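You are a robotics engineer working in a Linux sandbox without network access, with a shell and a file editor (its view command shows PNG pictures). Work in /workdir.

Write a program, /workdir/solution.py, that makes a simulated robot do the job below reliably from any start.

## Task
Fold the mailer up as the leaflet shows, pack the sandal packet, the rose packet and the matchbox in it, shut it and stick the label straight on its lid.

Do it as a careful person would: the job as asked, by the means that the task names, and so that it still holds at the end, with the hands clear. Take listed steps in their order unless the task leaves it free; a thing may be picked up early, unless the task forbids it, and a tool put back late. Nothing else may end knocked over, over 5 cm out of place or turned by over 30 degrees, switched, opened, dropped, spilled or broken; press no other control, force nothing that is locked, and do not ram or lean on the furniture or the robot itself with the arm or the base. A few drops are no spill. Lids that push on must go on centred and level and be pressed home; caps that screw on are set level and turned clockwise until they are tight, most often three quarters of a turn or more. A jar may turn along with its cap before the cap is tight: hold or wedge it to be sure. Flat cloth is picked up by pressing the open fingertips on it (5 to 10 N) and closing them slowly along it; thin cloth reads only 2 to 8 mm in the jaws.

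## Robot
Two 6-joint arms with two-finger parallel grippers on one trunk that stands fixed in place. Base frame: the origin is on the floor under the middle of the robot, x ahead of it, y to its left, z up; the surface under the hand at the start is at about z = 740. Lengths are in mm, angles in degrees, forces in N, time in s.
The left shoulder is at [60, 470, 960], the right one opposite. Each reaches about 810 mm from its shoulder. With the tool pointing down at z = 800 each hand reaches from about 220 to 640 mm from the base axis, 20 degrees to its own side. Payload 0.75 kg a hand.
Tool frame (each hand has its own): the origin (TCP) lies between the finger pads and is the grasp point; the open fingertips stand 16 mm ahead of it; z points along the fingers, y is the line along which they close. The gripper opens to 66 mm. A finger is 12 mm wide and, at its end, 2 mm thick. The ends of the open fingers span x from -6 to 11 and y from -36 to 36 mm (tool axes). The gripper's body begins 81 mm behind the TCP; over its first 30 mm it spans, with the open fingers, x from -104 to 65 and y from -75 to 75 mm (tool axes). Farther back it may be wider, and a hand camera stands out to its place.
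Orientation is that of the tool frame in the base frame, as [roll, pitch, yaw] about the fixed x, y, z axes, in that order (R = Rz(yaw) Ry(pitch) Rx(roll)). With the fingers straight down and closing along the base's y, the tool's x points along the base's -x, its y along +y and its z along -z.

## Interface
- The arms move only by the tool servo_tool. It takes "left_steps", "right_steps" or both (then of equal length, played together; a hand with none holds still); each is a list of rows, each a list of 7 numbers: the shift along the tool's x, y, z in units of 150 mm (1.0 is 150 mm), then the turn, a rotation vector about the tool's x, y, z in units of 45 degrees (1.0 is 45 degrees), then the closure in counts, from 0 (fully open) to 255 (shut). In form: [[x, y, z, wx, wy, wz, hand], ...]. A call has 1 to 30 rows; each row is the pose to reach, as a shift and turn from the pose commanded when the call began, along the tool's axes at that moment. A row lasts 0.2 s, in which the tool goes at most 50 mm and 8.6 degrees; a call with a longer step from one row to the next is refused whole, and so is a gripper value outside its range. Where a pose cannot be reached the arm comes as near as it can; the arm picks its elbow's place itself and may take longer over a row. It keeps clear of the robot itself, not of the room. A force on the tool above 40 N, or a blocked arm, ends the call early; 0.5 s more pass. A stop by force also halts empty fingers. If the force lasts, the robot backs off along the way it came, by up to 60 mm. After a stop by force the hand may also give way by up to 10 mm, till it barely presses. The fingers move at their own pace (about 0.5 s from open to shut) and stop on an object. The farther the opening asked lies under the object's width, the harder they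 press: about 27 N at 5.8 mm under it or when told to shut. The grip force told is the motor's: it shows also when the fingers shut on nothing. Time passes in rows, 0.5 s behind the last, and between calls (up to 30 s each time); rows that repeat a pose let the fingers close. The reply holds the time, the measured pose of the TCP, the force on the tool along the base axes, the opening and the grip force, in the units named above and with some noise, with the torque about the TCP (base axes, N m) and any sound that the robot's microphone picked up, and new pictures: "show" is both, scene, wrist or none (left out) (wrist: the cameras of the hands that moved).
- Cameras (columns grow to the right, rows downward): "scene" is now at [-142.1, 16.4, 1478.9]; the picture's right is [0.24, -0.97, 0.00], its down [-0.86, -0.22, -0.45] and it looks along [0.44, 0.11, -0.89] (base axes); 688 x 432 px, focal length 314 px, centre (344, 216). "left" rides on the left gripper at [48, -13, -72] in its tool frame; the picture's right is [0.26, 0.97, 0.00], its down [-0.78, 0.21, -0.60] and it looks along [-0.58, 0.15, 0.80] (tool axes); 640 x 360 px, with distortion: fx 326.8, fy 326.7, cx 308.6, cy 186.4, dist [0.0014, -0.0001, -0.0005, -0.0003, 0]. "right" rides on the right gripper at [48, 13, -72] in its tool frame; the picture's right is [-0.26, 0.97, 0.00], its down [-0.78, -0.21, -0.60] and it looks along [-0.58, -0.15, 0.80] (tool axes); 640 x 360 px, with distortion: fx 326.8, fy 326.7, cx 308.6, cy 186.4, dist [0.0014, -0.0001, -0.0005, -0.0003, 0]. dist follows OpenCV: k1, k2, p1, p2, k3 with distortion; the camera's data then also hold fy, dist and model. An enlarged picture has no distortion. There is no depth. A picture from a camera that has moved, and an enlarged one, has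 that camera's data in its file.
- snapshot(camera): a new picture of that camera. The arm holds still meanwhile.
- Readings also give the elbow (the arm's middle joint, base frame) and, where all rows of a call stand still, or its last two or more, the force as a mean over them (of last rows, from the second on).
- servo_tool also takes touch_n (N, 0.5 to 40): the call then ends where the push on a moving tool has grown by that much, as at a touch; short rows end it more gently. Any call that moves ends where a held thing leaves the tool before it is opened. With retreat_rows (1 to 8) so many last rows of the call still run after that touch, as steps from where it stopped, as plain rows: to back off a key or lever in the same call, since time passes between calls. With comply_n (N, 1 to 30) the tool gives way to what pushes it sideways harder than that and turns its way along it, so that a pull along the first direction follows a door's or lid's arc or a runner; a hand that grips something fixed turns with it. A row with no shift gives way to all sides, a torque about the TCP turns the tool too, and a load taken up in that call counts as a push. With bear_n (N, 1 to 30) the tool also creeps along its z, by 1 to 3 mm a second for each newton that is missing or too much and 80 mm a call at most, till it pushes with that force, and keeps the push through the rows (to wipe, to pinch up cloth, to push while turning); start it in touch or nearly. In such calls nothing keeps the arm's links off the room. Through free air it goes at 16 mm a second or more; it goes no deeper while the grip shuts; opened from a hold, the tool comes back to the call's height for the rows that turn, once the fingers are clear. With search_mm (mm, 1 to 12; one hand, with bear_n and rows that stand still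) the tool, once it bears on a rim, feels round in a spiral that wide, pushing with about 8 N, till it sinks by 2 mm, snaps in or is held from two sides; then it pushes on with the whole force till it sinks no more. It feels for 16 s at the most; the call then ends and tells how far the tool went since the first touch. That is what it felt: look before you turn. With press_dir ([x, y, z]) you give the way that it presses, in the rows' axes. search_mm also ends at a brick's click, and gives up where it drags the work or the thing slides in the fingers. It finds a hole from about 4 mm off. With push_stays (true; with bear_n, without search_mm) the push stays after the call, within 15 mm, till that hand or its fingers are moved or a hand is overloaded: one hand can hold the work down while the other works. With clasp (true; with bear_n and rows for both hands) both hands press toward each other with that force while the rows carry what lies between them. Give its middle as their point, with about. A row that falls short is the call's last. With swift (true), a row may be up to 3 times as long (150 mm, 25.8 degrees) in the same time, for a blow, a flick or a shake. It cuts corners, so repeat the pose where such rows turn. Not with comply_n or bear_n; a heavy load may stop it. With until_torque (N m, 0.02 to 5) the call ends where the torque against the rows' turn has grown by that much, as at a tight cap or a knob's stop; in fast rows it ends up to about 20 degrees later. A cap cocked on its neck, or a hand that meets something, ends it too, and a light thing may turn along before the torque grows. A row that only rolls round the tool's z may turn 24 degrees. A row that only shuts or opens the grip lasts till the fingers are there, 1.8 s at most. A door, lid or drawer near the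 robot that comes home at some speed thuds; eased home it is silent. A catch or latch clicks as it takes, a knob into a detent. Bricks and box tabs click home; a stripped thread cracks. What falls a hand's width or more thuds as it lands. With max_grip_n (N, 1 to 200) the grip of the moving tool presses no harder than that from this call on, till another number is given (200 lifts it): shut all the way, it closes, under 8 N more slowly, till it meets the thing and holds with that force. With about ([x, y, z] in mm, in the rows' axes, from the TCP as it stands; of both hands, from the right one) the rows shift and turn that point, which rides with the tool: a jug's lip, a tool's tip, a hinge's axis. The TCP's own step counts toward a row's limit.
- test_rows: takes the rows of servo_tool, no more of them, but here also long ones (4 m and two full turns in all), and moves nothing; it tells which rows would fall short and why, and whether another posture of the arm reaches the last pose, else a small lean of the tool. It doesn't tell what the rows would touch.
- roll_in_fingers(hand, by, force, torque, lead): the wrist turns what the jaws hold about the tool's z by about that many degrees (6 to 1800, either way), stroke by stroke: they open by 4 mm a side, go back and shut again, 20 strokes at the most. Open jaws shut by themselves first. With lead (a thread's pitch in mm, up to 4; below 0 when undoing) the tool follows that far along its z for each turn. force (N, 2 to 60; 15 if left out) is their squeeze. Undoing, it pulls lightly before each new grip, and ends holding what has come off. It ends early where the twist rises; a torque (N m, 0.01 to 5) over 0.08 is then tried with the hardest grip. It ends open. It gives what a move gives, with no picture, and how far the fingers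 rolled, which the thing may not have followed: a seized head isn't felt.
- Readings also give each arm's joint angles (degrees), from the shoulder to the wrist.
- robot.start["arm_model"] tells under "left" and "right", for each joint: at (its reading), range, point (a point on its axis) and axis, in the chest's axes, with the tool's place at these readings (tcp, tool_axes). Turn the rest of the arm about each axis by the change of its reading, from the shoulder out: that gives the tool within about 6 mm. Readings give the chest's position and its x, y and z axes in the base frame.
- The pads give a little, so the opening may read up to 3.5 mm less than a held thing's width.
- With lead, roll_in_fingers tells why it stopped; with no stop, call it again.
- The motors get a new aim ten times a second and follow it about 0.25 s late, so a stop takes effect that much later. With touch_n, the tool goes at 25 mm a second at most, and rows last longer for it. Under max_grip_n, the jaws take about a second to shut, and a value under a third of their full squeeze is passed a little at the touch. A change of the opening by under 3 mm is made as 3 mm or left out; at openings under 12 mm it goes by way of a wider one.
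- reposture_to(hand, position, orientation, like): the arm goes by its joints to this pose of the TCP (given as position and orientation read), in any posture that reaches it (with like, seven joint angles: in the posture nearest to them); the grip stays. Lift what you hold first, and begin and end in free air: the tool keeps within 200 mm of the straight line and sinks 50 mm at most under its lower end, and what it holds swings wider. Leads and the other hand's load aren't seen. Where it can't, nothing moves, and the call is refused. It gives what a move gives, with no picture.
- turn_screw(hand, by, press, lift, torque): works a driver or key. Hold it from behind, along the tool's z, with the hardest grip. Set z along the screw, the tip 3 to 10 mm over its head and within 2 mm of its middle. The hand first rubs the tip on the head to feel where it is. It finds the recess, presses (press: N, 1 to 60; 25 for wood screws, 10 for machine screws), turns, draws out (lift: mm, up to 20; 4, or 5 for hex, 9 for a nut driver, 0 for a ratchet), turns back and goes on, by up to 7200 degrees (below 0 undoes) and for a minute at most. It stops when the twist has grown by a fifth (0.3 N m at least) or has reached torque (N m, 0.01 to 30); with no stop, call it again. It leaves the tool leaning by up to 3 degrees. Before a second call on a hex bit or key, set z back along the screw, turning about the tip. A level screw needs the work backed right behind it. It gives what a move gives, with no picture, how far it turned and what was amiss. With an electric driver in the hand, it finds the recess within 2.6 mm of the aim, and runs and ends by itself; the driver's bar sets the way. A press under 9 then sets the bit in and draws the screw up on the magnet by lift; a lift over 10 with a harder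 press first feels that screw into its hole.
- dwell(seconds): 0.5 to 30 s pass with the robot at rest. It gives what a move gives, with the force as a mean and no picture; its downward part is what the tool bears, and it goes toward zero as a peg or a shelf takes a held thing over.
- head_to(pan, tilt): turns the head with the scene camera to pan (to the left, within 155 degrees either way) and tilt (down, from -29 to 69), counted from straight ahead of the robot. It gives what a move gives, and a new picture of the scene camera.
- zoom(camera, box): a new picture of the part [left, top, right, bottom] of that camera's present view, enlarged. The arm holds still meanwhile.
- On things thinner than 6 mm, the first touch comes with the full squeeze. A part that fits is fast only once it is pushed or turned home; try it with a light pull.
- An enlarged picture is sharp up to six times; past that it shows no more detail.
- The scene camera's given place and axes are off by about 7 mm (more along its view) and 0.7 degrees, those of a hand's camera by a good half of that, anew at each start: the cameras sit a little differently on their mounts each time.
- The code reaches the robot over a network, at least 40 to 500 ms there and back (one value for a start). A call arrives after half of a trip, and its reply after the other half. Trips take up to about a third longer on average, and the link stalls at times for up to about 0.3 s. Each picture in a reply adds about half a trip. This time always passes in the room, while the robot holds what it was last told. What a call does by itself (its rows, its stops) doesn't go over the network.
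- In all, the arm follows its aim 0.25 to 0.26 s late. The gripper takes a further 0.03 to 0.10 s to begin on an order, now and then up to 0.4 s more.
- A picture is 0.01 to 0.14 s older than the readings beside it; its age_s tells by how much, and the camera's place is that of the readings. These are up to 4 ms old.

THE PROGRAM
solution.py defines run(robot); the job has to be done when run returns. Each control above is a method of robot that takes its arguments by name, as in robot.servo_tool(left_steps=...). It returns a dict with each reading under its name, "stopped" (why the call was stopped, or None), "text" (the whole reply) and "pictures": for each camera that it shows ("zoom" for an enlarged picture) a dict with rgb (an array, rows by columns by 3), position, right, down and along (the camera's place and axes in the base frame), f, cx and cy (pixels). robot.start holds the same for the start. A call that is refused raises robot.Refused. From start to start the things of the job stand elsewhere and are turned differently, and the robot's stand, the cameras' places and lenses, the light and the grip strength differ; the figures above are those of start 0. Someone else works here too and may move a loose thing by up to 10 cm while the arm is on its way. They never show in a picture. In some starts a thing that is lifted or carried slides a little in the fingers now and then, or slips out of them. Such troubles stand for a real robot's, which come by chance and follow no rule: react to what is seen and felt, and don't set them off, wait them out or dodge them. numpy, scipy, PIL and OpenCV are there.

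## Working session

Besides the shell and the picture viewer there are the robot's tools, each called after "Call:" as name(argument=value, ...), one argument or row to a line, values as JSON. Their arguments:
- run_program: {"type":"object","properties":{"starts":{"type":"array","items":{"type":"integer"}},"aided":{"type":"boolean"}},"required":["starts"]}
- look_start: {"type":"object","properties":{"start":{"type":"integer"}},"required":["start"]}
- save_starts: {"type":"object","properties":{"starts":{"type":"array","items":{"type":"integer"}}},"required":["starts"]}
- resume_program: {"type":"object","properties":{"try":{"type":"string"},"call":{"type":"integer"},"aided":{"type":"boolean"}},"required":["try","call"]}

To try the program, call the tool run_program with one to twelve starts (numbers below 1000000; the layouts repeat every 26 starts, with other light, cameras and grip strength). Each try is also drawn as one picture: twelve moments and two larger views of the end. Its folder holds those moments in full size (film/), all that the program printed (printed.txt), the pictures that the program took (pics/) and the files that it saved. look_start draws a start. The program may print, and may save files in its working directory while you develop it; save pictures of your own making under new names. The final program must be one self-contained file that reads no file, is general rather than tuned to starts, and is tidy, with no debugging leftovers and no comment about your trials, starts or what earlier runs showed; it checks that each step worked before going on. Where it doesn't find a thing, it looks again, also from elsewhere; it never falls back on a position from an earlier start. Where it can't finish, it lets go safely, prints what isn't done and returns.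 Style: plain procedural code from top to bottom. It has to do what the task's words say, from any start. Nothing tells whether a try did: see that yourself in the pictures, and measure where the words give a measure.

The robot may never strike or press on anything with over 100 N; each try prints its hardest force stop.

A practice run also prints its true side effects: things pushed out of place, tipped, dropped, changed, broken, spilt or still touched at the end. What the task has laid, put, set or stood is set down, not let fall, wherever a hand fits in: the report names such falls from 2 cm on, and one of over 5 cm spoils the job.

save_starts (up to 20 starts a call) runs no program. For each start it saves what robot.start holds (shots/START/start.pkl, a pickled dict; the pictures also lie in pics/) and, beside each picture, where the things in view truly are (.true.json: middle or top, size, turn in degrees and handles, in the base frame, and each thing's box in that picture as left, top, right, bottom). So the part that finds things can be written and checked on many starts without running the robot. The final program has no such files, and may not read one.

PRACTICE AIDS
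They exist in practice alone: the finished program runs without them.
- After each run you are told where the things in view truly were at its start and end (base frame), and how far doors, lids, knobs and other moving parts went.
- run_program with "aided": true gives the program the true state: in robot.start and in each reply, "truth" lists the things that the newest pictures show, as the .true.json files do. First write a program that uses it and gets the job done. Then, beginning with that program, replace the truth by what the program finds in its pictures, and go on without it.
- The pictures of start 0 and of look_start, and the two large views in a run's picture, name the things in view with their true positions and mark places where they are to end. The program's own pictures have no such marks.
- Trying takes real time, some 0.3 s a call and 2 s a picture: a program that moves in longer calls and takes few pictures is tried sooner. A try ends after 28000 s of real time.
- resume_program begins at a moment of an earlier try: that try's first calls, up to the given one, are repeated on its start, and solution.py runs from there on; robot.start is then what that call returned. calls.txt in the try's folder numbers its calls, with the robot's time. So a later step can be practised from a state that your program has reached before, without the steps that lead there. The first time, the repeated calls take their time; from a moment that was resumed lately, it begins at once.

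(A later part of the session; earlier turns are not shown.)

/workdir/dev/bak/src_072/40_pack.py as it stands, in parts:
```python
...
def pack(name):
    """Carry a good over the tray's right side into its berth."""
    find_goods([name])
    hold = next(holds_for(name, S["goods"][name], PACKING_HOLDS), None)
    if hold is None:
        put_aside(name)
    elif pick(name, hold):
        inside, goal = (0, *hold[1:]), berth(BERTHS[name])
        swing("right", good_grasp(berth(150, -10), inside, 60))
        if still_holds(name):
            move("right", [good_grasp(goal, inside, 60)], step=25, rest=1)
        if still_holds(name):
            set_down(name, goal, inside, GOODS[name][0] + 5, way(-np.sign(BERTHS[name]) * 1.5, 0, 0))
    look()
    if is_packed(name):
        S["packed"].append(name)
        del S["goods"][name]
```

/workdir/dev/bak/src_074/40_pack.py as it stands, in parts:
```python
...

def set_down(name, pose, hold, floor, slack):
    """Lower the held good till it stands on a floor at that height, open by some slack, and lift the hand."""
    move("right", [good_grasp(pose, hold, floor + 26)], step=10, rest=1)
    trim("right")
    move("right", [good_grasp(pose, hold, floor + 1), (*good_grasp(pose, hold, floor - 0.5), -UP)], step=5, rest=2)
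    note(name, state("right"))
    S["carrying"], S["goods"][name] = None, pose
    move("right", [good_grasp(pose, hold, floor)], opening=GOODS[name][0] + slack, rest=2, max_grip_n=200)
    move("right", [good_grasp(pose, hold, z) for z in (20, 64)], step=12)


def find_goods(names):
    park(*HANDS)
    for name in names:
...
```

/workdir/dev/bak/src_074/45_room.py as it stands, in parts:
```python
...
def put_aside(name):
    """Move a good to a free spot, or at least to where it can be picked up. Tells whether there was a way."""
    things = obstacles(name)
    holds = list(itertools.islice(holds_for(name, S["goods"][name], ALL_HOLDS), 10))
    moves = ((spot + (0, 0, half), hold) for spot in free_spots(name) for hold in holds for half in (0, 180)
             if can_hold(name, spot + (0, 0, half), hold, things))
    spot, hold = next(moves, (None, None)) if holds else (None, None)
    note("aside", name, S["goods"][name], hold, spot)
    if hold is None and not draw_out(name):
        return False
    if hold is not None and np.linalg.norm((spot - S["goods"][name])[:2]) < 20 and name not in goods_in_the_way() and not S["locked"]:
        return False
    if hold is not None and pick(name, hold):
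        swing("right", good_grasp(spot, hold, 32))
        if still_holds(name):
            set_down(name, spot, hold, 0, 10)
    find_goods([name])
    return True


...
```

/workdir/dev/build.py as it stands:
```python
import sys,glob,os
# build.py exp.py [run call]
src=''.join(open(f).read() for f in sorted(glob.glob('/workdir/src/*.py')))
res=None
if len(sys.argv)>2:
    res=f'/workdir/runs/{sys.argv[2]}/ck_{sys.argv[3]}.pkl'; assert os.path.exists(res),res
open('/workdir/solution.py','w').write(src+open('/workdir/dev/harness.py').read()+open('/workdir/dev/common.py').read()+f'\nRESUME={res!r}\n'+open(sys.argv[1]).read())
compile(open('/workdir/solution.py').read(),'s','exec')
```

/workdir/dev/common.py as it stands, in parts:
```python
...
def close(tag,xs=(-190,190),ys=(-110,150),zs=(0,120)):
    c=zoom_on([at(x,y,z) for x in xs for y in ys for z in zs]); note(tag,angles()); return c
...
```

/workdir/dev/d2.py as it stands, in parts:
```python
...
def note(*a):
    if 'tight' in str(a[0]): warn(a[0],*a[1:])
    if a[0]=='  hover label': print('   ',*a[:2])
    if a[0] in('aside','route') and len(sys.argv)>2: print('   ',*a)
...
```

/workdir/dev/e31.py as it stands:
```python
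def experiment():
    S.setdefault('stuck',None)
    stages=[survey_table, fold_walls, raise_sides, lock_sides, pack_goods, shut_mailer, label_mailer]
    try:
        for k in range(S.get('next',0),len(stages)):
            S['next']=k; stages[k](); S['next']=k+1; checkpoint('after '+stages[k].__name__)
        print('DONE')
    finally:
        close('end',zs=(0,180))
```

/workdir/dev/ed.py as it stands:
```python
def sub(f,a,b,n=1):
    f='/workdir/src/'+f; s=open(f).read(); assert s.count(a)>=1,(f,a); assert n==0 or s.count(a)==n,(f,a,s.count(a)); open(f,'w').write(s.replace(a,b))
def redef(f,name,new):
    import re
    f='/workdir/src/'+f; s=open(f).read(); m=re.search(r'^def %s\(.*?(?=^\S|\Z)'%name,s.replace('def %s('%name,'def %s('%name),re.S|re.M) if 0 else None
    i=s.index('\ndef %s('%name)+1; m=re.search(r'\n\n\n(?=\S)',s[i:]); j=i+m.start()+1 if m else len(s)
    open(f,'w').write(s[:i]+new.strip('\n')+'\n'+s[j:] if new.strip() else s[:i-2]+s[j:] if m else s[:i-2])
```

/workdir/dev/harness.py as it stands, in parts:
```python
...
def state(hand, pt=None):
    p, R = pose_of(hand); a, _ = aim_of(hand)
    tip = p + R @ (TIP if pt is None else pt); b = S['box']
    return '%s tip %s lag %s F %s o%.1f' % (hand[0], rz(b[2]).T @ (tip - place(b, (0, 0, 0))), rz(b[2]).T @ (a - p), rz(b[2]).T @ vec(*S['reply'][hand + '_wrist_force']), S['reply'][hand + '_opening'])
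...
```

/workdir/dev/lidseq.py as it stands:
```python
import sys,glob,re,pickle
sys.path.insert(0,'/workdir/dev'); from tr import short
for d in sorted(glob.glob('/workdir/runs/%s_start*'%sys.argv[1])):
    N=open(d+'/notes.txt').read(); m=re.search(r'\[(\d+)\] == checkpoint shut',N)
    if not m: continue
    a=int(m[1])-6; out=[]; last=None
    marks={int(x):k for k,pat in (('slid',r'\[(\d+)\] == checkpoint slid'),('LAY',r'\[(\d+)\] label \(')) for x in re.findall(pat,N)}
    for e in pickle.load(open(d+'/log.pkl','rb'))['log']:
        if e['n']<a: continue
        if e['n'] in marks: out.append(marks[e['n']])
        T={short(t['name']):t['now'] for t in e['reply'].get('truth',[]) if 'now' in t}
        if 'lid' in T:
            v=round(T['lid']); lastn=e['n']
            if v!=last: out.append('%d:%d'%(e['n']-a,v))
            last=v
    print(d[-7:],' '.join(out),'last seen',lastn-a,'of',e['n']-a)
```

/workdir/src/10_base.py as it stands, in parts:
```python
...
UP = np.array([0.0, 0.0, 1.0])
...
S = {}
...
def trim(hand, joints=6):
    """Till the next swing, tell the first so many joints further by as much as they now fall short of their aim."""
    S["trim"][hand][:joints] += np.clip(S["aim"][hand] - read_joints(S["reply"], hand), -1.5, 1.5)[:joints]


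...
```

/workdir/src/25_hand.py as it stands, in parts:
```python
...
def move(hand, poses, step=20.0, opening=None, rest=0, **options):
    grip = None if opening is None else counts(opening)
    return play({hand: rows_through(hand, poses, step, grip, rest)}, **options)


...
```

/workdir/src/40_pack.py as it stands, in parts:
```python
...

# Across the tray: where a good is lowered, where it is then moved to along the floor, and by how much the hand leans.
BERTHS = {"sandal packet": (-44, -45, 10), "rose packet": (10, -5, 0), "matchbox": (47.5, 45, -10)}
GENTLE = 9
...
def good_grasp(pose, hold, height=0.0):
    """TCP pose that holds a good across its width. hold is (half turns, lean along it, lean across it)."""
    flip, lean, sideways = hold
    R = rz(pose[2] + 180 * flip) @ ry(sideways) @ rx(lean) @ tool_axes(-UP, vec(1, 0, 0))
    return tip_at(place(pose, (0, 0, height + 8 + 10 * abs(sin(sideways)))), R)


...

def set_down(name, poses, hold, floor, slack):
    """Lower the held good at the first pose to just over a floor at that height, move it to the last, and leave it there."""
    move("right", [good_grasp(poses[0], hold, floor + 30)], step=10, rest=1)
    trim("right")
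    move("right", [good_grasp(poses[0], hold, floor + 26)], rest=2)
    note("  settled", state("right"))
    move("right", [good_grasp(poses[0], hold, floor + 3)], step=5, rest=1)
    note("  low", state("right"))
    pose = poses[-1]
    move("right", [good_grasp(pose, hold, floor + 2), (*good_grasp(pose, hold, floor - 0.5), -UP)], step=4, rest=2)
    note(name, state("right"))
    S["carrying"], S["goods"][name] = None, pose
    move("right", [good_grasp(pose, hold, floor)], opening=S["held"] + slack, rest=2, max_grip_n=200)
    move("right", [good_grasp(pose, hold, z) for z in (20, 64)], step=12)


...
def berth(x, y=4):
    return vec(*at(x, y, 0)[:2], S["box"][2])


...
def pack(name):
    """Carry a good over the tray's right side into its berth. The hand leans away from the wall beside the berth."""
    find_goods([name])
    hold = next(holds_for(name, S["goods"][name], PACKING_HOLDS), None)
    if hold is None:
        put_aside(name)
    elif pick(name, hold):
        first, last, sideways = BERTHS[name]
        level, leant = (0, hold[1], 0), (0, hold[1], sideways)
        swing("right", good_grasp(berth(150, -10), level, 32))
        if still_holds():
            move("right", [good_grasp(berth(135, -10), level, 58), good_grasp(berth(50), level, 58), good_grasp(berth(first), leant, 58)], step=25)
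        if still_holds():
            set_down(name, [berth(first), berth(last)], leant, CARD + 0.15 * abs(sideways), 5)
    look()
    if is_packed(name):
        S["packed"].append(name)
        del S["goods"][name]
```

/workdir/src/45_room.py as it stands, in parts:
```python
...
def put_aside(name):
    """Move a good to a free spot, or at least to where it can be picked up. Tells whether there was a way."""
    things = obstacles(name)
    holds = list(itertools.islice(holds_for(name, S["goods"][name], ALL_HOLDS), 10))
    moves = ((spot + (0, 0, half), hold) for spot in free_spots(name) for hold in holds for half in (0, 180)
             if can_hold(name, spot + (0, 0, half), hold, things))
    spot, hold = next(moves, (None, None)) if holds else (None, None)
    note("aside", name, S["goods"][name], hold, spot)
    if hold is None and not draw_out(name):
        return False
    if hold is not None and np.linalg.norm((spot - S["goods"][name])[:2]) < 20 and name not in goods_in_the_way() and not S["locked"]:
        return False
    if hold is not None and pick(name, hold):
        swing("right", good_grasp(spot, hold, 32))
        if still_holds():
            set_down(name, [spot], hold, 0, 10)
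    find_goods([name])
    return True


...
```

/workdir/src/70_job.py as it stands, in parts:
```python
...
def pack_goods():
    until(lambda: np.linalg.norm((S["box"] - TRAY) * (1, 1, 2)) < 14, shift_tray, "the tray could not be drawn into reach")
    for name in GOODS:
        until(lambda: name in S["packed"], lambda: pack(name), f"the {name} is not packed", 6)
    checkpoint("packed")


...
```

```bash
cd /workdir && sed -n '1,/after pack_goods/p' runs/076_start42/notes.txt | cut -c1-190; sed -n '/checkpoint shut/,$p' runs/076_start42/notes.txt | cut -c1-150; python3 dev/lidseq.py 076
```

```text
[296] sandal packet [1.0, 1.0] [ 395.8 -246.4  -60.2] err [-4.2  1.6 -0.2]
[298]   hover sandal packet 62 [0.92, 0.92] [ 1.3 -0.6 -0.1] r tip [230.3  27.1  32.7] lag [2.3 2.1 1.2] F [0.1 1.3 3.9] o61.7
[299]   settled r tip [233.2  29.8  32.1] lag [-0.1  0.4 -0.1] F [ 3.7 -5.9  2.7] o61.7
[301] sandal packet r tip [233.4  29.3   7.2] lag [-0.2  0.8  0.8] F [ 1.7 -1.9  2.9] o37.3 6.8
[306]   settled r tip [-41.4   2.5  35.3] lag [-2.4  1.5  3.4] F [11.6 -5.9  2.1] o37.3
[307]   low r tip [-41.9   2.9  13.7] lag [-1.9  1.   2. ] F [ 5.4 -3.   3.2] o37.3
[308] sandal packet r tip [-45.2   4.3  12.1] lag [ 0.2 -0.2  0.1] F [ 8.4 -3.8  2.1] o37.3
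[312] look 0.91 [366.7 -13.6 -90. ] ERR[-1.2 -0.8 -0.3] 
[313]   packed? sandal packet 1.39 {'sand': [-46.0, 4.0, 13.0, 0, 0], 'rose': [186.0, 124.0, 11.0, -5, 0], 'matc': [276.0, 243.0, 8.0, 30, 0]}
[314] rose packet [1.0, 1.0] [ 488.9 -200.3  -94.6] err [-4.1  0.7  0.4]
[316]   hover rose packet 62 [1.0, 1.0] [ 2.2 -0.5 -0.3] r tip [183.9 120.3  32.9] lag [2.6 2.  1.1] F [-0.5  1.2  3.6] o62.0
[317]   settled r tip [186.9 126.5  33.8] lag [ 0.2 -2.5 -1.8] F [ 5.9 -8.2  2.7] o62.0
[319] rose packet r tip [187.5 125.6   7.7] lag [-0.5 -1.6  0.3] F [-0.2  0.3  2.9] o37.0 6.9
[324]   settled r tip [11.7  2.9 32.9] lag [-1.6  1.1  2.6] F [ 5.8 -3.2  2.2] o37.0
[325]   low r tip [11.   2.5 13.1] lag [-1.   1.4 -0.6] F [10.9 -7.   5.4] o37.0
[326] rose packet r tip [-4.7  8.  12.9] lag [-0.3 -3.9 -3.9] F [11.8 -6.7  8.1] o37.3
[330] look 0.92 [369.9  -3.4 -90.6] 
[331]   packed? rose packet 1.08 {'sand': [-49.0, 4.0, 13.0, -1, 0], 'rose': [3.0, 5.0, 13.0, 1, 0], 'matc': [284.0, 243.0, 8.0, 31, 0]}
[332] matchbox [1.0, 1.0] [ 607.  -289.7  -60.6] err [-5.   1.3 -0.6]
[334]   hover matchbox 61 [0.0, 0.0] None r tip [281.1 236.2  27.5] lag [2.6 3.7 1.5] F [0.1 1.3 3. ] o61.1
[336] look 0.92 [369.9  -3.4 -90.6] 
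[337]   packed? matchbox 0.09 {'sand': [-49.0, 4.0, 13.0, -1, 0], 'rose': [3.0, 5.0, 13.0, 1, 0], 'matc': [254.0, 336.0, 8.0, 29, 0]}
[338] matchbox [0.0, 0.0] None
[340] matchbox [1.0, 1.0] [ 700.3 -261.1  118.1] err [-4.7  0.9  0.1]
[342]   hover matchbox 61 [0.93, 0.93] [ 1.5 -0.3  0.3] r tip [248.1 329.   25.7] lag [6.  3.9 3.3] F [ 0.1 -4.3  3.5] o61.1
[343]   settled r tip [250.5 333.7  29. ] lag [ 3.9  0.5 -2. ] F [  4.  -17.7   3.2] o61.1
[345] matchbox r tip [253.2 336.8   9.2] lag [ 1.1 -2.4 -1.1] F [-3.  10.5  1.7] o36.6 7.3
[351]   settled r tip [49.1  1.6 35.8] lag [-1.5  2.3  2.9] F [ 3.1 -2.1  2.1] o36.6
[352]   low r tip [46.1  3.5 20.1] lag [ 1.4  0.6 -4.3] F [ 9.6 -5.2  9.6] o36.3
[353] matchbox r tip [41.7  5.6 19.5] lag [ 3.2 -1.5 -7.3] F [ 4.  -2.6 10.2] o36.3
[357] look 0.91 [371.3   1.8 -88.9] ERR[-1.6 -0.4 -0.2] 
[358]   packed? matchbox 1.16 {'sand': [-47.0, 3.0, 13.0, -1, 0], 'rose': [-2.0, 7.0, 13.0, -1, 0], 'matc': [50.0, -0.0, 10.0, -1, 0]}
[358] == checkpoint packed [375, 1, 741] y-89 t0 
[358] == checkpoint after pack_goods [375, 1, 741] y-89 t0 
[412] == checkpoint shut [372, 3, 741] y-90 t0 
[412] == checkpoint after shut_mailer [372, 3, 741] y-90 t0 
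[422] look 1.0 [418.5   2.  -88.9] ERR[-1.4 -0.2 -0.1] 
[422] slid [368.7   3.8 -90.3] [418.    3.8 -90. ] [ 0.5 -1.8  1.1]
[430] look 1.0 [418.5   2.2 -88.9] ERR[-1.4  0.1 -0.2] 
[430] == checkpoint slid [422, 1, 741] y-89 t0 
[431] label [1.0, 1.0] [432.4 296.7 -66.2] err [-2.6  0.7 -0.2]
[433]   hover label (1, 35, 0) [0.97, 0.97] [-0.6  0.6  0.4]
[436]   take_label l tip [-280.2   -8.5   76.9] lag [-2.3  0.2 -1.9] F [-2.5 -7.1  8.5] o3.3
[440]   lay_label l tip [ 17.2 -12.6  98.1] lag [2.7 1.3 4.7] F [-12.   -3.4   2.6] o0.0
[441] label ([434.0, -13.0, 819.0], -89.0, 41, [60.0, 80.0, 0.0])
[442]   lay_label l tip [ 20.1 -26.2  57.3] lag [-0.1 -1.9 -2.1] F [-3.3 -0.1  4.4] o0.0
[469] look 1.0 [418.5   3.  -88.8] ERR[-1.4 -0.1 -0.1] 
[470] stuck [1.0, 1.0] [-1.5  1.7  0.3] {'name': 'label', 'centre': [426.0, -16.0, 789.0], 'size': [60.0, 80.0, 0.0], 'yaw': -88.0, 'tilt': 2, 'foot_t
[470] == checkpoint labelled [422, 2, 741] y-89 t0 
[470] == checkpoint after label_mailer [422, 2, 741] y-89 t0 
[471] end [422, 2, 741] y-89 t0 
start42 0:91 14:88 19:91 slid LAY 41:92 45:88 48:90 50:91 last seen 61 of 65
```

```bash
cd /workdir && python3 - <<'E'
exec(open('/workdir/dev/ed.py').read())
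sub('40_pack.py','''# Across the tray: where a good is lowered, where it is then moved to along the floor, and by how much the hand leans.
BERTHS = {"sandal packet": (-44, -45, 10), "rose packet": (10, -5, 0), "matchbox": (47.5, 45, -10)}''','''# Each good's place across the tray, and how far the hand leans there to keep a finger off the wall or the good beside it.
BERTHS = {"sandal packet": (-45, 10), "rose packet": (-2, 15), "matchbox": (46, -10)}''')
redef('40_pack.py','set_down','''
def set_down(name, pose, hold, floor, slack):
    """Lower the held good till it stands on a floor at that height, open by some slack, and lift the hand."""
    move("right", [good_grasp(pose, hold, floor + 30)], step=10, rest=1)
    trim("right")
    move("right", [good_grasp(pose, hold, floor + 26)], rest=2)
    note("  settled", state("right"))
    move("right", [good_grasp(pose, hold, floor + 1), (*good_grasp(pose, hold, floor - 0.5), -UP)], step=5, rest=2)
    note(name, state("right"))
    S["carrying"], S["goods"][name] = None, pose
    move("right", [good_grasp(pose, hold, floor)], opening=S["held"] + slack, rest=2, max_grip_n=200)
    move("right", [good_grasp(pose, hold, z) for z in (20, 64)], step=12)
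''')
sub('45_room.py','set_down(name, [spot], hold, 0, 10)','set_down(name, spot, hold, 0, 10)')
sub('40_pack.py','''        first, last, sideways = BERTHS[name]
        level, leant = (0, hold[1], 0), (0, hold[1], sideways)
''','''        across, sideways = BERTHS[name]
        level, leant = (0, hold[1], 0), (0, hold[1], sideways)
''')
sub('40_pack.py','good_grasp(berth(first), leant, 58)]','good_grasp(berth(across), leant, 58)]')
sub('40_pack.py','[berth(first), berth(last)]','berth(across)')
sub('40_pack.py','''    """Carry a good over the tray's right side into its berth. The hand leans away from the wall beside the berth."""''','''    """Carry a good over the tray's right side into its berth."""''')
E
sed -n '/^def pack/,$p' src/40_pack.py; python3 dev/build.py dev/e31.py && python3 dev/d2.py "[0,3,16]"; cat > dev/e33.py <<'E'
def experiment():
    pack_goods(); close('end',zs=(0,180))
E
python3 dev/build.py dev/e33.py 075_start42 295
```

```text
def pack(name):
    """Carry a good over the tray's right side into its berth."""
    find_goods([name])
    hold = next(holds_for(name, S["goods"][name], PACKING_HOLDS), None)
    if hold is None:
        put_aside(name)
    elif pick(name, hold):
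        across, sideways = BERTHS[name]
        level, leant = (0, hold[1], 0), (0, hold[1], sideways)
        swing("right", good_grasp(berth(150, -10), level, 32))
        if still_holds():
            move("right", [good_grasp(berth(135, -10), level, 58), good_grasp(berth(50), level, 58), good_grasp(berth(across), leant, 58)], step=25)
        if still_holds():
            set_down(name, berth(across), leant, CARD + 0.15 * abs(sideways), 5)
    look()
    if is_packed(name):
        S["packed"].append(name)
        del S["goods"][name]
0
   work [352. -12. -90.] 16 {'rows': 308, 'calls': 36} 2
  pick<pack<pack_goods right clutter 2.1
      hover label (1, 35, 0)
  take_label<stick_label<label_mailer left clutter -1.1
3
   work [352. -12. -90.] 19 {'rows': 267, 'calls': 35} 3
      hover label (1, 35, -5)
  take_label<stick_label<label_mailer left clutter -1.7
16
   work [349. -12. -90.] 16 {'rows': 266, 'calls': 35} 2
      hover label (1, 35, 0)
  take_label<stick_label<label_mailer left clutter -1.1
```

Call:
resume_program(
  try="075_start42",
  call=295,
  aided=true,
)

```text
start 42: the program ran to its end; ended at 931 s after 61 calls; force stops 0; side effects: none; picture: runs/077_start42/film.png
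truly, at the start (base frame, mm): mailer middle [355.0, -1.0, 741.0], turned -90.0 degrees; sandal packet middle [400.0, -175.0, 753.0], turned 66.0 degrees; mailer inside top [359.0, -1.0, 742.0], turned -90.0 degrees; rose packet middle [493.0, -201.0, 751.0], turned 85.0 degrees; matchbox middle [536.0, -114.0, 750.0], turned -117.0 degrees; label middle [435.0, 296.0, 815.0], turned -66.0 degrees; mailer left outer wall middle [355.0, 109.0, 741.0], turned to -0.0 degrees (shut 90.0, open 0.0); mailer left wall top middle [355.0, 136.0, 741.0], turned to -0.0 degrees (shut 90.0, open 0.0); mailer left front ear middle [281.0, 104.0, 741.0], turned to -0.0 degrees (shut 90.0, open 0.0); mailer left inner wall middle [354.0, 161.0, 741.0], turned to -0.0 degrees (shut 90.0, open 0.0); mailer left back ear middle [428.0, 105.0, 741.0], turned to 0.0 degrees (shut 90.0, open 0.0); mailer front wall middle [281.0, -1.0, 741.0], turned to -0.0 degrees (shut 90.0, open 0.0); mailer back wall middle [431.0, 0.0, 741.0], turned to 0.0 degrees (shut 90.0, open 0.0); mailer left lid wing middle [506.0, 95.0, 741.0], turned to 0.0 degrees (shut 90.0, open 0.0); mailer right inner wall middle [357.0, -163.0, 741.0], turned to -0.0 degrees (shut 90.0, open 0.0); mailer right wall top middle [356.0, -137.0, 741.0], turned to -0.0 degrees (shut 90.0, open 0.0)
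truly, at the end (base frame, mm): mailer middle [371.0, -9.0, 741.0], turned -89.0 degrees; sandal packet middle [370.0, 36.0, 753.0], turned 91.0 degrees; mailer inside top [375.0, -9.0, 742.0], turned -89.0 degrees; rose packet middle [373.0, -2.0, 753.0], turned 91.0 degrees; matchbox middle [371.0, -59.0, 750.0], turned -86.0 degrees; label middle [435.0, 296.0, 815.0], turned -66.0 degrees; purple pot middle [280.0, -386.0, 762.0], turned -90.0 degrees; red pot middle [280.0, -462.0, 762.0], turned -90.0 degrees; green pot middle [280.0, -310.0, 762.0], turned -90.0 degrees; yellow pot middle [280.0, -538.0, 762.0], turned -90.0 degrees; short divider middle [465.0, -381.0, 761.0], turned 0.0 degrees; short divider middle [465.0, -345.0, 761.0], turned 0.0 degrees; label feeder middle [474.0, 314.0, 777.0], turned -66.0 degrees; long divider middle [465.0, -309.0, 761.0], turned 0.0 degrees; gift box middle [465.0, -540.0, 777.0], turned -90.0 degrees; brass burner middle [345.0, -660.0, 768.0], turned -90.0 degrees
truly, parts that move: mailer left outer wall turns from 90 (shut) to 0 (open) degrees: -0 at the start, -0 to 89.4 on the way, 89.4 at the end; mailer left wall top turns from 90 (shut) to 0 (open) degrees: -0 at the start, -0 to 87.4 on the way, 87.4 at the end; mailer left front ear turns from 90 (shut) to 0 (open) degrees: -0 at the start, -0 to -0 on the way, -0 at the end; mailer left inner wall turns from 90 (shut) to 0 (open) degrees: -0 at the start, -0 to 91.7 on the way, 91.7 at the end; mailer left back ear turns from 90 (shut) to 0 (open) degrees: 0 at the start, 0 to 0 on the way, 0 at the end; mailer front wall turns from 90 (shut) to 0 (open) degrees: -0 at the start, -0 to 89.3 on the way, 89.3 at the end; mailer back wall turns from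 90 (shut) to 0 (open) degrees: 0 at the start, 0 to 89.3 on the way, 89.3 at the end; mailer left lid wing turns from 90 (shut) to 0 (open) degrees: 0 at the start, 0 to 0 on the way, 0 at the end
```

```bash
cd /workdir; grep "r tip\|packed?" runs/077_start42/notes.txt | head -40; wc -l src/*.py; cat dev/build.py; cat dev/e31.py
```

```text
[298]   hover sandal packet 62 [0.92, 0.92] [ 1.3 -0.5 -0.1] r tip [230.3  27.1  32.7] lag [2.3 2.1 1.2] F [0.1 1.3 3.9] o61.7
[299]   settled r tip [233.   29.   32.1] lag [ 0.1  1.2 -0.1] F [ 3.6 -6.2  3.1] o61.7
[301] sandal packet r tip [234.1  28.5   7.3] lag [-0.8  1.6  0.7] F [-0.5  1.5  5.5] o37.3 6.8
[306]   settled r tip [-44.1   3.4  37.5] lag [-0.9  0.6  1.3] F [ 4.  -1.8  2.6] o37.0
[307] sandal packet r tip [-44.3   3.4  11.9] lag [-0.6  0.6  0.3] F [-0.9  0.1  6.1] o37.3
[312]   packed? sandal packet 1.35 {'sand': [-43.0, 1.0, 13.0, 0, 0], 'rose': [186.0, 124.0, 11.0, -5, 0], 'matc': [276.0, 243.0, 8.0, 30, 0]}
[315]   hover rose packet 62 [1.0, 1.0] [ 2.4 -0.4 -0.3] r tip [184.6 119.6  33.6] lag [2.1 2.5 0.4] F [-1.1  0.4  3.5] o62.0
[316]   settled r tip [187.3 127.3  33.4] lag [-0.2 -3.2 -1.4] F [ 5.  -8.   2.2] o62.0
[318] rose packet r tip [188.1 125.8   7.8] lag [-0.9 -1.8  0.3] F [ 4.1 -4.5  4. ] o37.3 7.2
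[323]   settled r tip [-0.   3.7 37.6] lag [-2.   0.2  2.7] F [ 3.  -2.6  1.8] o37.0
[324] rose packet r tip [-2.4  4.2 17. ] lag [ 0.2 -0.2 -3.1] F [ 4.4 -2.7  9.8] o37.3
[329]   packed? rose packet 1.03 {'sand': [-47.0, 1.0, 13.0, 0, 0], 'rose': [1.0, 3.0, 13.0, 0, 0], 'matc': [278.0, 243.0, 8.0, 30, 0]}
[332]   hover matchbox 61 [0.0, 0.0] None r tip [274.5 237.7  26.7] lag [3.3 2.7 2.3] F [0.3 1.5 4.4] o61.4
[335]   packed? matchbox 0.05 {'sand': [-47.0, 1.0, 13.0, 0, 0], 'rose': [1.0, 3.0, 13.0, 0, 0], 'matc': [249.0, 336.0, 8.0, 28, 0]}
[340]   hover matchbox 61 [0.88, 0.88] [ 1.3 -0.4  0.7] r tip [243.3 329.2  25.6] lag [5.8 4.3 3.4] F [ 0.6 -2.7  3.5] o61.4
[341]   settled r tip [245.3 334.2  29.4] lag [ 4.1  0.5 -2.3] F [  3.5 -18.1   2.2] o61.4
[343] matchbox r tip [248.4 338.4   8.5] lag [ 1.  -3.5 -0.4] F [-2.8  9.7  1.8] o36.6 6.7
[349]   settled r tip [46.   3.1 38.3] lag [0.  0.9 0.5] F [ 2.  -0.6  1.3] o36.6
[350] matchbox r tip [42.4  4.7 19.8] lag [ 3.4 -0.6 -7.5] F [ 7.9 -4.7 12.2] o36.3
[355]   packed? matchbox 1.11 {'sand': [-45.0, 1.0, 13.0, 0, 0], 'rose': [-7.0, 4.0, 13.0, 0, 0], 'matc': [50.0, 0.0, 10.0, 3, 0]}
  291 src/10_base.py
   58 src/15_box.py
  250 src/20_see.py
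  150 src/22_track.py
   81 src/24_things.py
   46 src/25_hand.py
  182 src/26_room.py
  388 src/30_fold.py
  114 src/40_pack.py
  178 src/45_room.py
  151 src/50_shut.py
  103 src/60_label.py
  114 src/70_job.py
 2106 total
import sys,glob,os
# build.py exp.py [run call]
src=''.join(open(f).read() for f in sorted(glob.glob('/workdir/src/*.py')))
res=None
if len(sys.argv)>2:
    res=f'/workdir/runs/{sys.argv[2]}/ck_{sys.argv[3]}.pkl'; assert os.path.exists(res),res
open('/workdir/solution.py','w').write(src+open('/workdir/dev/harness.py').read()+open('/workdir/dev/common.py').read()+f'\nRESUME={res!r}\n'+open(sys.argv[1]).read())
compile(open('/workdir/solution.py').read(),'s','exec')
def experiment():
    S.setdefault('stuck',None)
    stages=[survey_table, fold_walls, raise_sides, lock_sides, pack_goods, shut_mailer, label_mailer]
    try:
        for k in range(S.get('next',0),len(stages)):
            S['next']=k; stages[k](); S['next']=k+1; checkpoint('after '+stages[k].__name__)
        print('DONE')
    finally:
        close('end',zs=(0,180))
```

```bash
cd /workdir; cat src/10_base.py src/15_box.py
```

```text
import itertools
import re

import cv2
import numpy as np
from scipy.ndimage import map_coordinates
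from scipy.optimize import least_squares
from scipy.spatial import cKDTree
from scipy.spatial.transform import Rotation

HANDS = ("left", "right")
SIDE = {"left": 1, "right": -1}
TABLE = 740.0
CARD = 1.5
UP = np.array([0.0, 0.0, 1.0])
OPEN, SHUT = 0, 255
TIP = np.array([2.5, 0.0, 16.0])
UPPER_ARM, UPPER_ARM_LEAN, FOREARM, HAND = 305.9, 11.31, 300.0, 199.7
JOINT_LOW = np.array([-172, -100, 6, -170, -100, -171])
JOINT_HIGH = np.array([172, 68, 174, 170, 122, 171])
TOOL_IN_ARM = np.array([[0.0, 0, 1], [0, 1, 0], [-1, 0, 0]])

STIFFNESS = np.array([1.2, 4.6, 4.0, 1.2, 2.0, 0.15])
LAG_MIDDLE = np.array([0.0, -0.45, 0.25, 0.0, -0.3, 0.0])
LAG_SWING = np.array([0.17, 0.68, 0.45, 0.25, 0.25, 0.3])

S = {}


class Failed(Exception):
    """A step of the job could not be done."""


# ---------------------------------------------------------------- geometry

def vec(*a):
    return np.array(a, float)


def unit(v):
    return np.asarray(v, float) / np.linalg.norm(v)


def sin(a):
    return np.sin(np.radians(a))


def cos(a):
    return np.cos(np.radians(a))


def tan(a):
    return np.tan(np.radians(a))


def atan2(y, x):
    return np.degrees(np.arctan2(y, x))


def wrap(a, period=360):
    return (a + period / 2) % period - period / 2


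def rx(a):
    return np.array([[1, 0, 0], [0, cos(a), -sin(a)], [0, sin(a), cos(a)]])


def ry(a):
    return np.array([[cos(a), 0, sin(a)], [0, 1, 0], [-sin(a), 0, cos(a)]])


def rz(a):
    return np.array([[cos(a), -sin(a), 0], [sin(a), cos(a), 0], [0, 0, 1]])


def turn(w):
    return cv2.Rodrigues(np.radians(np.asarray(w, float)))[0]


def turn_of(R):
    return Rotation.from_matrix(R).as_rotvec(degrees=True)


def tool_axes(along, closing):
    """Tool orientation with the fingers along one direction, closing as near as can be along another."""
    z = unit(along)
    y = unit(closing - z * np.dot(closing, z))
    return np.column_stack([np.cross(y, z), y, z])


# ---------------------------------------------------------------- arm kinematics

def shoulder(hand):
    return vec(60, 470 * SIDE[hand], 960)


def forward(hand, q):
    """TCP pose for the joints: waist, shoulder, elbow, forearm roll, wrist pitch, wrist roll."""
    waist = rz(q[0])
    fore = waist @ ry(q[1] + q[2] - 90)
    R = fore @ rx(q[3]) @ ry(q[4]) @ rx(q[5]) @ TOOL_IN_ARM
    elbow = shoulder(hand) + waist @ ry(q[1] + UPPER_ARM_LEAN) @ UP * UPPER_ARM
    return elbow + fore[:, 0] * FOREARM + R[:, 2] * HAND, R


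def inverse(hand, p, R):
    """Joints for a TCP pose, with the elbow up and the wrist bent down."""
    w = p - R[:, 2] * HAND - shoulder(hand)
    d = np.linalg.norm(w)
    at_shoulder = np.degrees(np.arccos(np.clip((UPPER_ARM**2 + d * d - FOREARM**2) / (2 * UPPER_ARM * d), -1, 1)))
    at_elbow = np.degrees(np.arccos(np.clip((UPPER_ARM**2 + FOREARM**2 - d * d) / (2 * UPPER_ARM * FOREARM), -1, 1)))
    q0 = atan2(w[1], w[0])
    q1 = atan2(np.hypot(w[0], w[1]), w[2]) - at_shoulder - UPPER_ARM_LEAN
    q2 = 180 - at_elbow + UPPER_ARM_LEAN
    M = (rz(q0) @ ry(q1 + q2 - 90)).T @ R @ TOOL_IN_ARM.T
    return vec(q0, q1, q2, atan2(M[1, 0], -M[2, 0]), atan2(np.hypot(M[1, 0], M[2, 0]), M[0, 0]), atan2(M[0, 1], M[0, 2]))


def read_pose(reply, hand):
    angles = reply[hand + "_orientation"]
    return vec(*reply[hand + "_position"]), Rotation.from_euler("xyz", angles, degrees=True).as_matrix()


def read_joints(reply, hand):
    return inverse(hand, *read_pose(reply, hand))


def pose_of(hand):
    """Where the TCP truly is."""
    return forward(hand, read_joints(S["reply"], hand) + S["offset"][hand])


def aim_of(hand):
    """Where the TCP is truly told to be."""
    return forward(hand, S["aim"][hand] + S["offset"][hand])


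def joints_for(hand, p, R):
    return inverse(hand, p, R) - S["offset"][hand]


def reachable(hand, p, R):
    q = joints_for(hand, p, R)
    bulk = p + np.array([(-82, 0, -100), (0, 55, -95), (0, -55, -95), (50, 0, -78)]) @ R.T
    off_plate = np.hypot(np.maximum(bulk[:, 0] - 190, 0), np.maximum(bulk[:, 2] - 830, 0)).min() > 36
    return bool(np.all(q > JOINT_LOW + 3) and np.all(q < JOINT_HIGH - 3) and q[2] > 22 and q[4] > 8 and off_plate)


# ---------------------------------------------------------------- moving

def begin(robot):
    S.update(robot=robot, reply=robot.start, offset={h: np.zeros(6) for h in HANDS}, grip={h: OPEN for h in HANDS},
             command={}, aim={}, push={}, heading={}, trim={}, mount={}, box=vec(360, 0, -90), angles=dict.fromkeys(PANELS, 0.0),
             goods={}, clutter=np.zeros((0, 3)), carrying=None, clicks=0, locked=[], packed=[], stuck=None)
    for hand in HANDS:
        take_reading_as_aim(hand)


def take_reading_as_aim(hand):
    S["command"][hand] = S["aim"][hand] = read_joints(S["reply"], hand)
    S["push"][hand], S["heading"][hand], S["trim"][hand] = np.zeros(3), np.zeros(6), np.zeros(6)


def trim(hand, joints=6):
    """Till the next swing, tell the first so many joints further by as much as they now fall short of their aim."""
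    S["trim"][hand][:joints] += np.clip(S["aim"][hand] - read_joints(S["reply"], hand), -1.5, 1.5)[:joints]


def wind_up(hand, q, push):
    """How far the soft joints must be told past their place for the fingertips to push with that force."""
    if not push.any():
        return np.zeros(6)
    tips = [p + R @ TIP for p, R in (forward(hand, q + d) for d in np.vstack([np.zeros(6), np.eye(6) * 0.01]))]
    return (np.array(tips[1:]) - tips[0]) @ push / (1000 * np.radians(0.01)) / STIFFNESS


def led(hand, path):
    """Commands for rows: each joint is told ahead of its aim by what load, friction and weight hold it back."""
    before, heading, out = S["aim"][hand] + wind_up(hand, S["aim"][hand], S["push"][hand]), S["heading"][hand], []
    for q, grip, push in path:
        loaded = q + wind_up(hand, q, push)
        heading = np.clip(heading + (loaded - before) / 0.12, -1, 1)
        command = loaded + LAG_MIDDLE + LAG_SWING * heading + S["trim"][hand]
        out.append(dict(command=command, grip=grip, aim=q, push=push, heading=heading))
        before = loaded
    return out


def paced(rows):
    """The hands' rows at equal length, with rows put in wherever a step is longer than the robot takes."""
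    out, before = {hand: [] for hand in rows}, {hand: S["command"][hand] for hand in rows}
    for k in range(max(len(path) for path in rows.values())):
        now = {hand: path[min(k, len(path) - 1)] for hand, path in rows.items()}
        ends = [(forward(hand, before[hand]), forward(hand, now[hand]["command"])) for hand in rows]
        parts = 1 + int(max(max(np.linalg.norm(b[0] - a[0]) / 46, np.linalg.norm(turn_of(a[1].T @ b[1])) / 8) for a, b in ends))
        for hand, row in now.items():
            out[hand] += [dict(row, command=q) for q in np.linspace(before[hand], row["command"], parts + 1)[1:]]
            before[hand] = row["command"]
    return out


def play(rows, show="none", **options):
    """Run rows of (joint aims, closure, push) for one hand or both. Returns why the robot stopped, or None.
    Card that leaves the fingers is no reason to stop."""
    rows = paced({hand: led(hand, path) for hand, path in rows.items()})
    while any(rows.values()):
        steps, count = {}, min(30, *map(len, rows.values()))
        for hand, path in rows.items():
            p0, R0 = forward(hand, S["command"][hand])
            steps[hand + "_steps"] = []
            for row in path[:count]:
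                p, R = forward(hand, row["command"])
                steps[hand + "_steps"].append([float(x) for x in (*(R0.T @ (p - p0) / 150), *(turn_of(R0.T @ R) / 45), row["grip"])])
        reply = S["reply"] = S["robot"].servo_tool(show=show if count == len(path) else "none", **steps, **options)
        S["clicks"] += "click" in reply.get("heard", "")
        why = reply["stopped"] or next((v for k, v in reply.items() if "out of reach" in k), None)
        in_row = re.search(r"in row (\d+)", reply["stopped"] or "")
        count = min(count, int(in_row[1])) if in_row else count
        for hand, path in rows.items():
            for name, value in path[count - 1].items():
                S[name][hand] = value
        rows = {hand: path[count:] for hand, path in rows.items()}
        if why:
            for hand in HANDS if reply["stopped"] else rows:
                S["command"][hand] = read_joints(reply, hand)
            for hand in set(HANDS) - set(rows):
                if reply["stopped"] and S["push"][hand].any():
                    play({hand: [(S["aim"][hand], S["grip"][hand], S["push"][hand] * share) for share in (0.5, 1, 1)]})
            if S["carrying"] or "left the tool" not in why:
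                for hand in rows:
                    take_reading_as_aim(hand)
                return why
            rows = paced(rows)
    return None


def rows_through(hand, poses, step=20.0, grip=None, rest=0):
    """Rows that take the TCP along straight lines through true poses: (position, axes) or (position, axes, push)."""
    grip = S["grip"][hand] if grip is None else grip
    (p0, R0), f0 = aim_of(hand), S["push"][hand]
    rows = []
    for p, R, *push in poses:
        w, f = turn_of(R0.T @ R), push[0] if push else np.zeros(3)
        n = int(max(np.linalg.norm(p - p0) / step, np.linalg.norm(w) / min(5.5, step * 0.7),
                    np.linalg.norm(f - f0) / 4, 0.5) + 0.999)
        for t in np.arange(1, n + 1) / n:
            rows.append((joints_for(hand, p0 + (p - p0) * t, R0 @ turn(w * t)), grip, f0 + (f - f0) * t))
        p0, R0, f0 = p, R, f
    return rows + rows[-1:] * rest


def rows_along(hand, path, grip=None, rest=0):
    """Rows that take the arm along a closely sampled path of joints, easing in and out."""
    grip = S["grip"][hand] if grip is None else grip
    poses = [forward(hand, q) for q in path]
    cost = np.cumsum([0] + [max(np.linalg.norm(b[0] - a[0]) / 42, np.linalg.norm(turn_of(a[1].T @ b[1])) / 7.2, 1e-6)
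                            for a, b in zip(poses, poses[1:])])
    speeds = np.r_[0.5, np.ones(int(cost[-1])), 0.5, 0.2]
    rows = [(vec(*[np.interp(t, cost, joint) for joint in path.T]), grip, np.zeros(3))
            for t in np.cumsum(speeds) / speeds.sum() * cost[-1]]
    return rows + rows[-1:] * rest


def rows_swing(hand, p, R, grip=None, rest=0):
    """Rows that take the arm to a true pose straight by its joints."""
    return rows_along(hand, np.linspace(S["aim"][hand], joints_for(hand, p, R), 20), grip, rest)


def parked(hand):
    return vec(290, 410 * SIDE[hand], 1040), tool_axes(-UP, vec(0, 1, 0))


# ---------------------------------------------------------------- cameras

def camera_of(picture):
    axes = np.column_stack([picture["right"], picture["down"], picture["along"]])
    return dict(picture, p=vec(*picture["position"]), R=Rotation.from_matrix(axes).as_matrix())


def project(cam, points):
    d = (points - cam["p"]) @ cam["R"]
    x, y = d[..., 0] / d[..., 2], d[..., 1] / d[..., 2]
    if cam.get("dist") is not None:
        k, r = cam["dist"], x * x + y * y
        s = 1 + k[0] * r + k[1] * r * r
        x, y = (x * s + 2 * k[2] * x * y + k[3] * (r + 2 * x * x), y * s + k[2] * (r + 2 * y * y) + 2 * k[3] * x * y)
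    return np.stack([cam["cx"] - 0.5 + cam["f"] * x, cam["cy"] - 0.5 + cam.get("fy", cam["f"]) * y], -1)


def nudged(cam, x):
    return dict(cam, p=cam["p"] + x[:3], R=turn(x[3:]) @ cam["R"])


# ---------------------------------------------------------------- the mailer's shape
# Its own axes: x to its right, y from the front wall towards the lid, z up; the origin is its floor's middle.
# Each panel has a parent, a point on its crease, the way it sticks out from there, and its outline, all in the flat blank.

def mirrored(half):
    return half + [(-x, y) for x, y in half[::-1]]


def list_panels():
    notch = [(-9, -92), (-4, -88.5), (4, -88.5), (9, -92)]
    panels = {
        "floor": (None, (0, 0), (0, 1), mirrored([(85.7, -51), (85.7, 51)])),
        "front": ("floor", (0, -51), (0, -1), mirrored([(11.2, -99), (83.3, -99), (83.3, -51)]) + notch),
        "back": ("floor", (0, 51), (0, 1), mirrored([(83.3, 51), (83.3, 99)])),
        "lid": ("back", (0, 99), (0, 1), mirrored([(78, 99), (78, 198)])),
        "tuck": ("lid", (0, 198), (0, 1), mirrored([(73, 198), (73, 223), (71.6, 232.4), (65.3, 239.3), (55, 241.3)]))}
    ear = [(83.3, 52.5), (127, 53.3), (130.3, 57), (130.3, 82), (105.5, 96), (83.3, 97.5)]
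    inner = [(138.7, -49.4), (184.9, -46.3), (184.9, -9.5), (187.8, -9), (187.8, 9), (184.9, 9.5), (184.9, 46.3), (138.7, 49.4)]
    wing = [(78, 99), (80.3, 98.9), (90.7, 102.9), (100.8, 112.3), (109.5, 125.6), (117.5, 143), (117.5, 180.5), (78, 194)]
    for hand, s in SIDE.items():
        for name, parent, crease, outline in (
                ("front ear", "front", 83.3, [(x, -y) for x, y in ear[::-1]]), ("back ear", "back", 83.3, ear),
                ("outer", "floor", 85.7, [(85.7, -52), (133.8, -52), (133.8, 52), (85.7, 52)]),
                ("top", hand + " outer", 133.8, [(133.8, -49.4), (138.7, -49.4), (138.7, 49.4), (133.8, 49.4)]),
                ("inner", hand + " top", 138.7, inner), ("wing", "lid", 78, wing)):
            panels[hand + " " + name] = (parent, (-s * crease, 0), (-s, 0), [(-s * x, y) for x, y in outline[::-s]])
    return panels


PANELS = list_panels()


def folded(name, angles, points):
    """Where points of a panel, given in the flat blank, lie in the mailer's axes with the creases at these angles."""
    points = np.asarray(points, float)
    while name != "floor":
        parent, crease, out, _ = PANELS[name]
        pivot = vec(*crease, CARD / 2)
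        points = (points - pivot) @ turn(np.cross(vec(*out, 0), UP) * angles.get(name, 0.0)).T + pivot
        name = parent
    return points


def place(pose, points):
    """Points in the axes of a thing at pose (x, y, yaw), in the base frame; z counts from the table."""
    return np.asarray(points, float) @ rz(pose[2]).T + vec(pose[0], pose[1], TABLE)


def at(*point):
    """A point in the mailer's axes, in the base frame."""
    return place(S["box"], point)


def way(*direction):
    """A direction in the mailer's axes, in the base frame."""
    return rz(S["box"][2]) @ vec(*direction)
```

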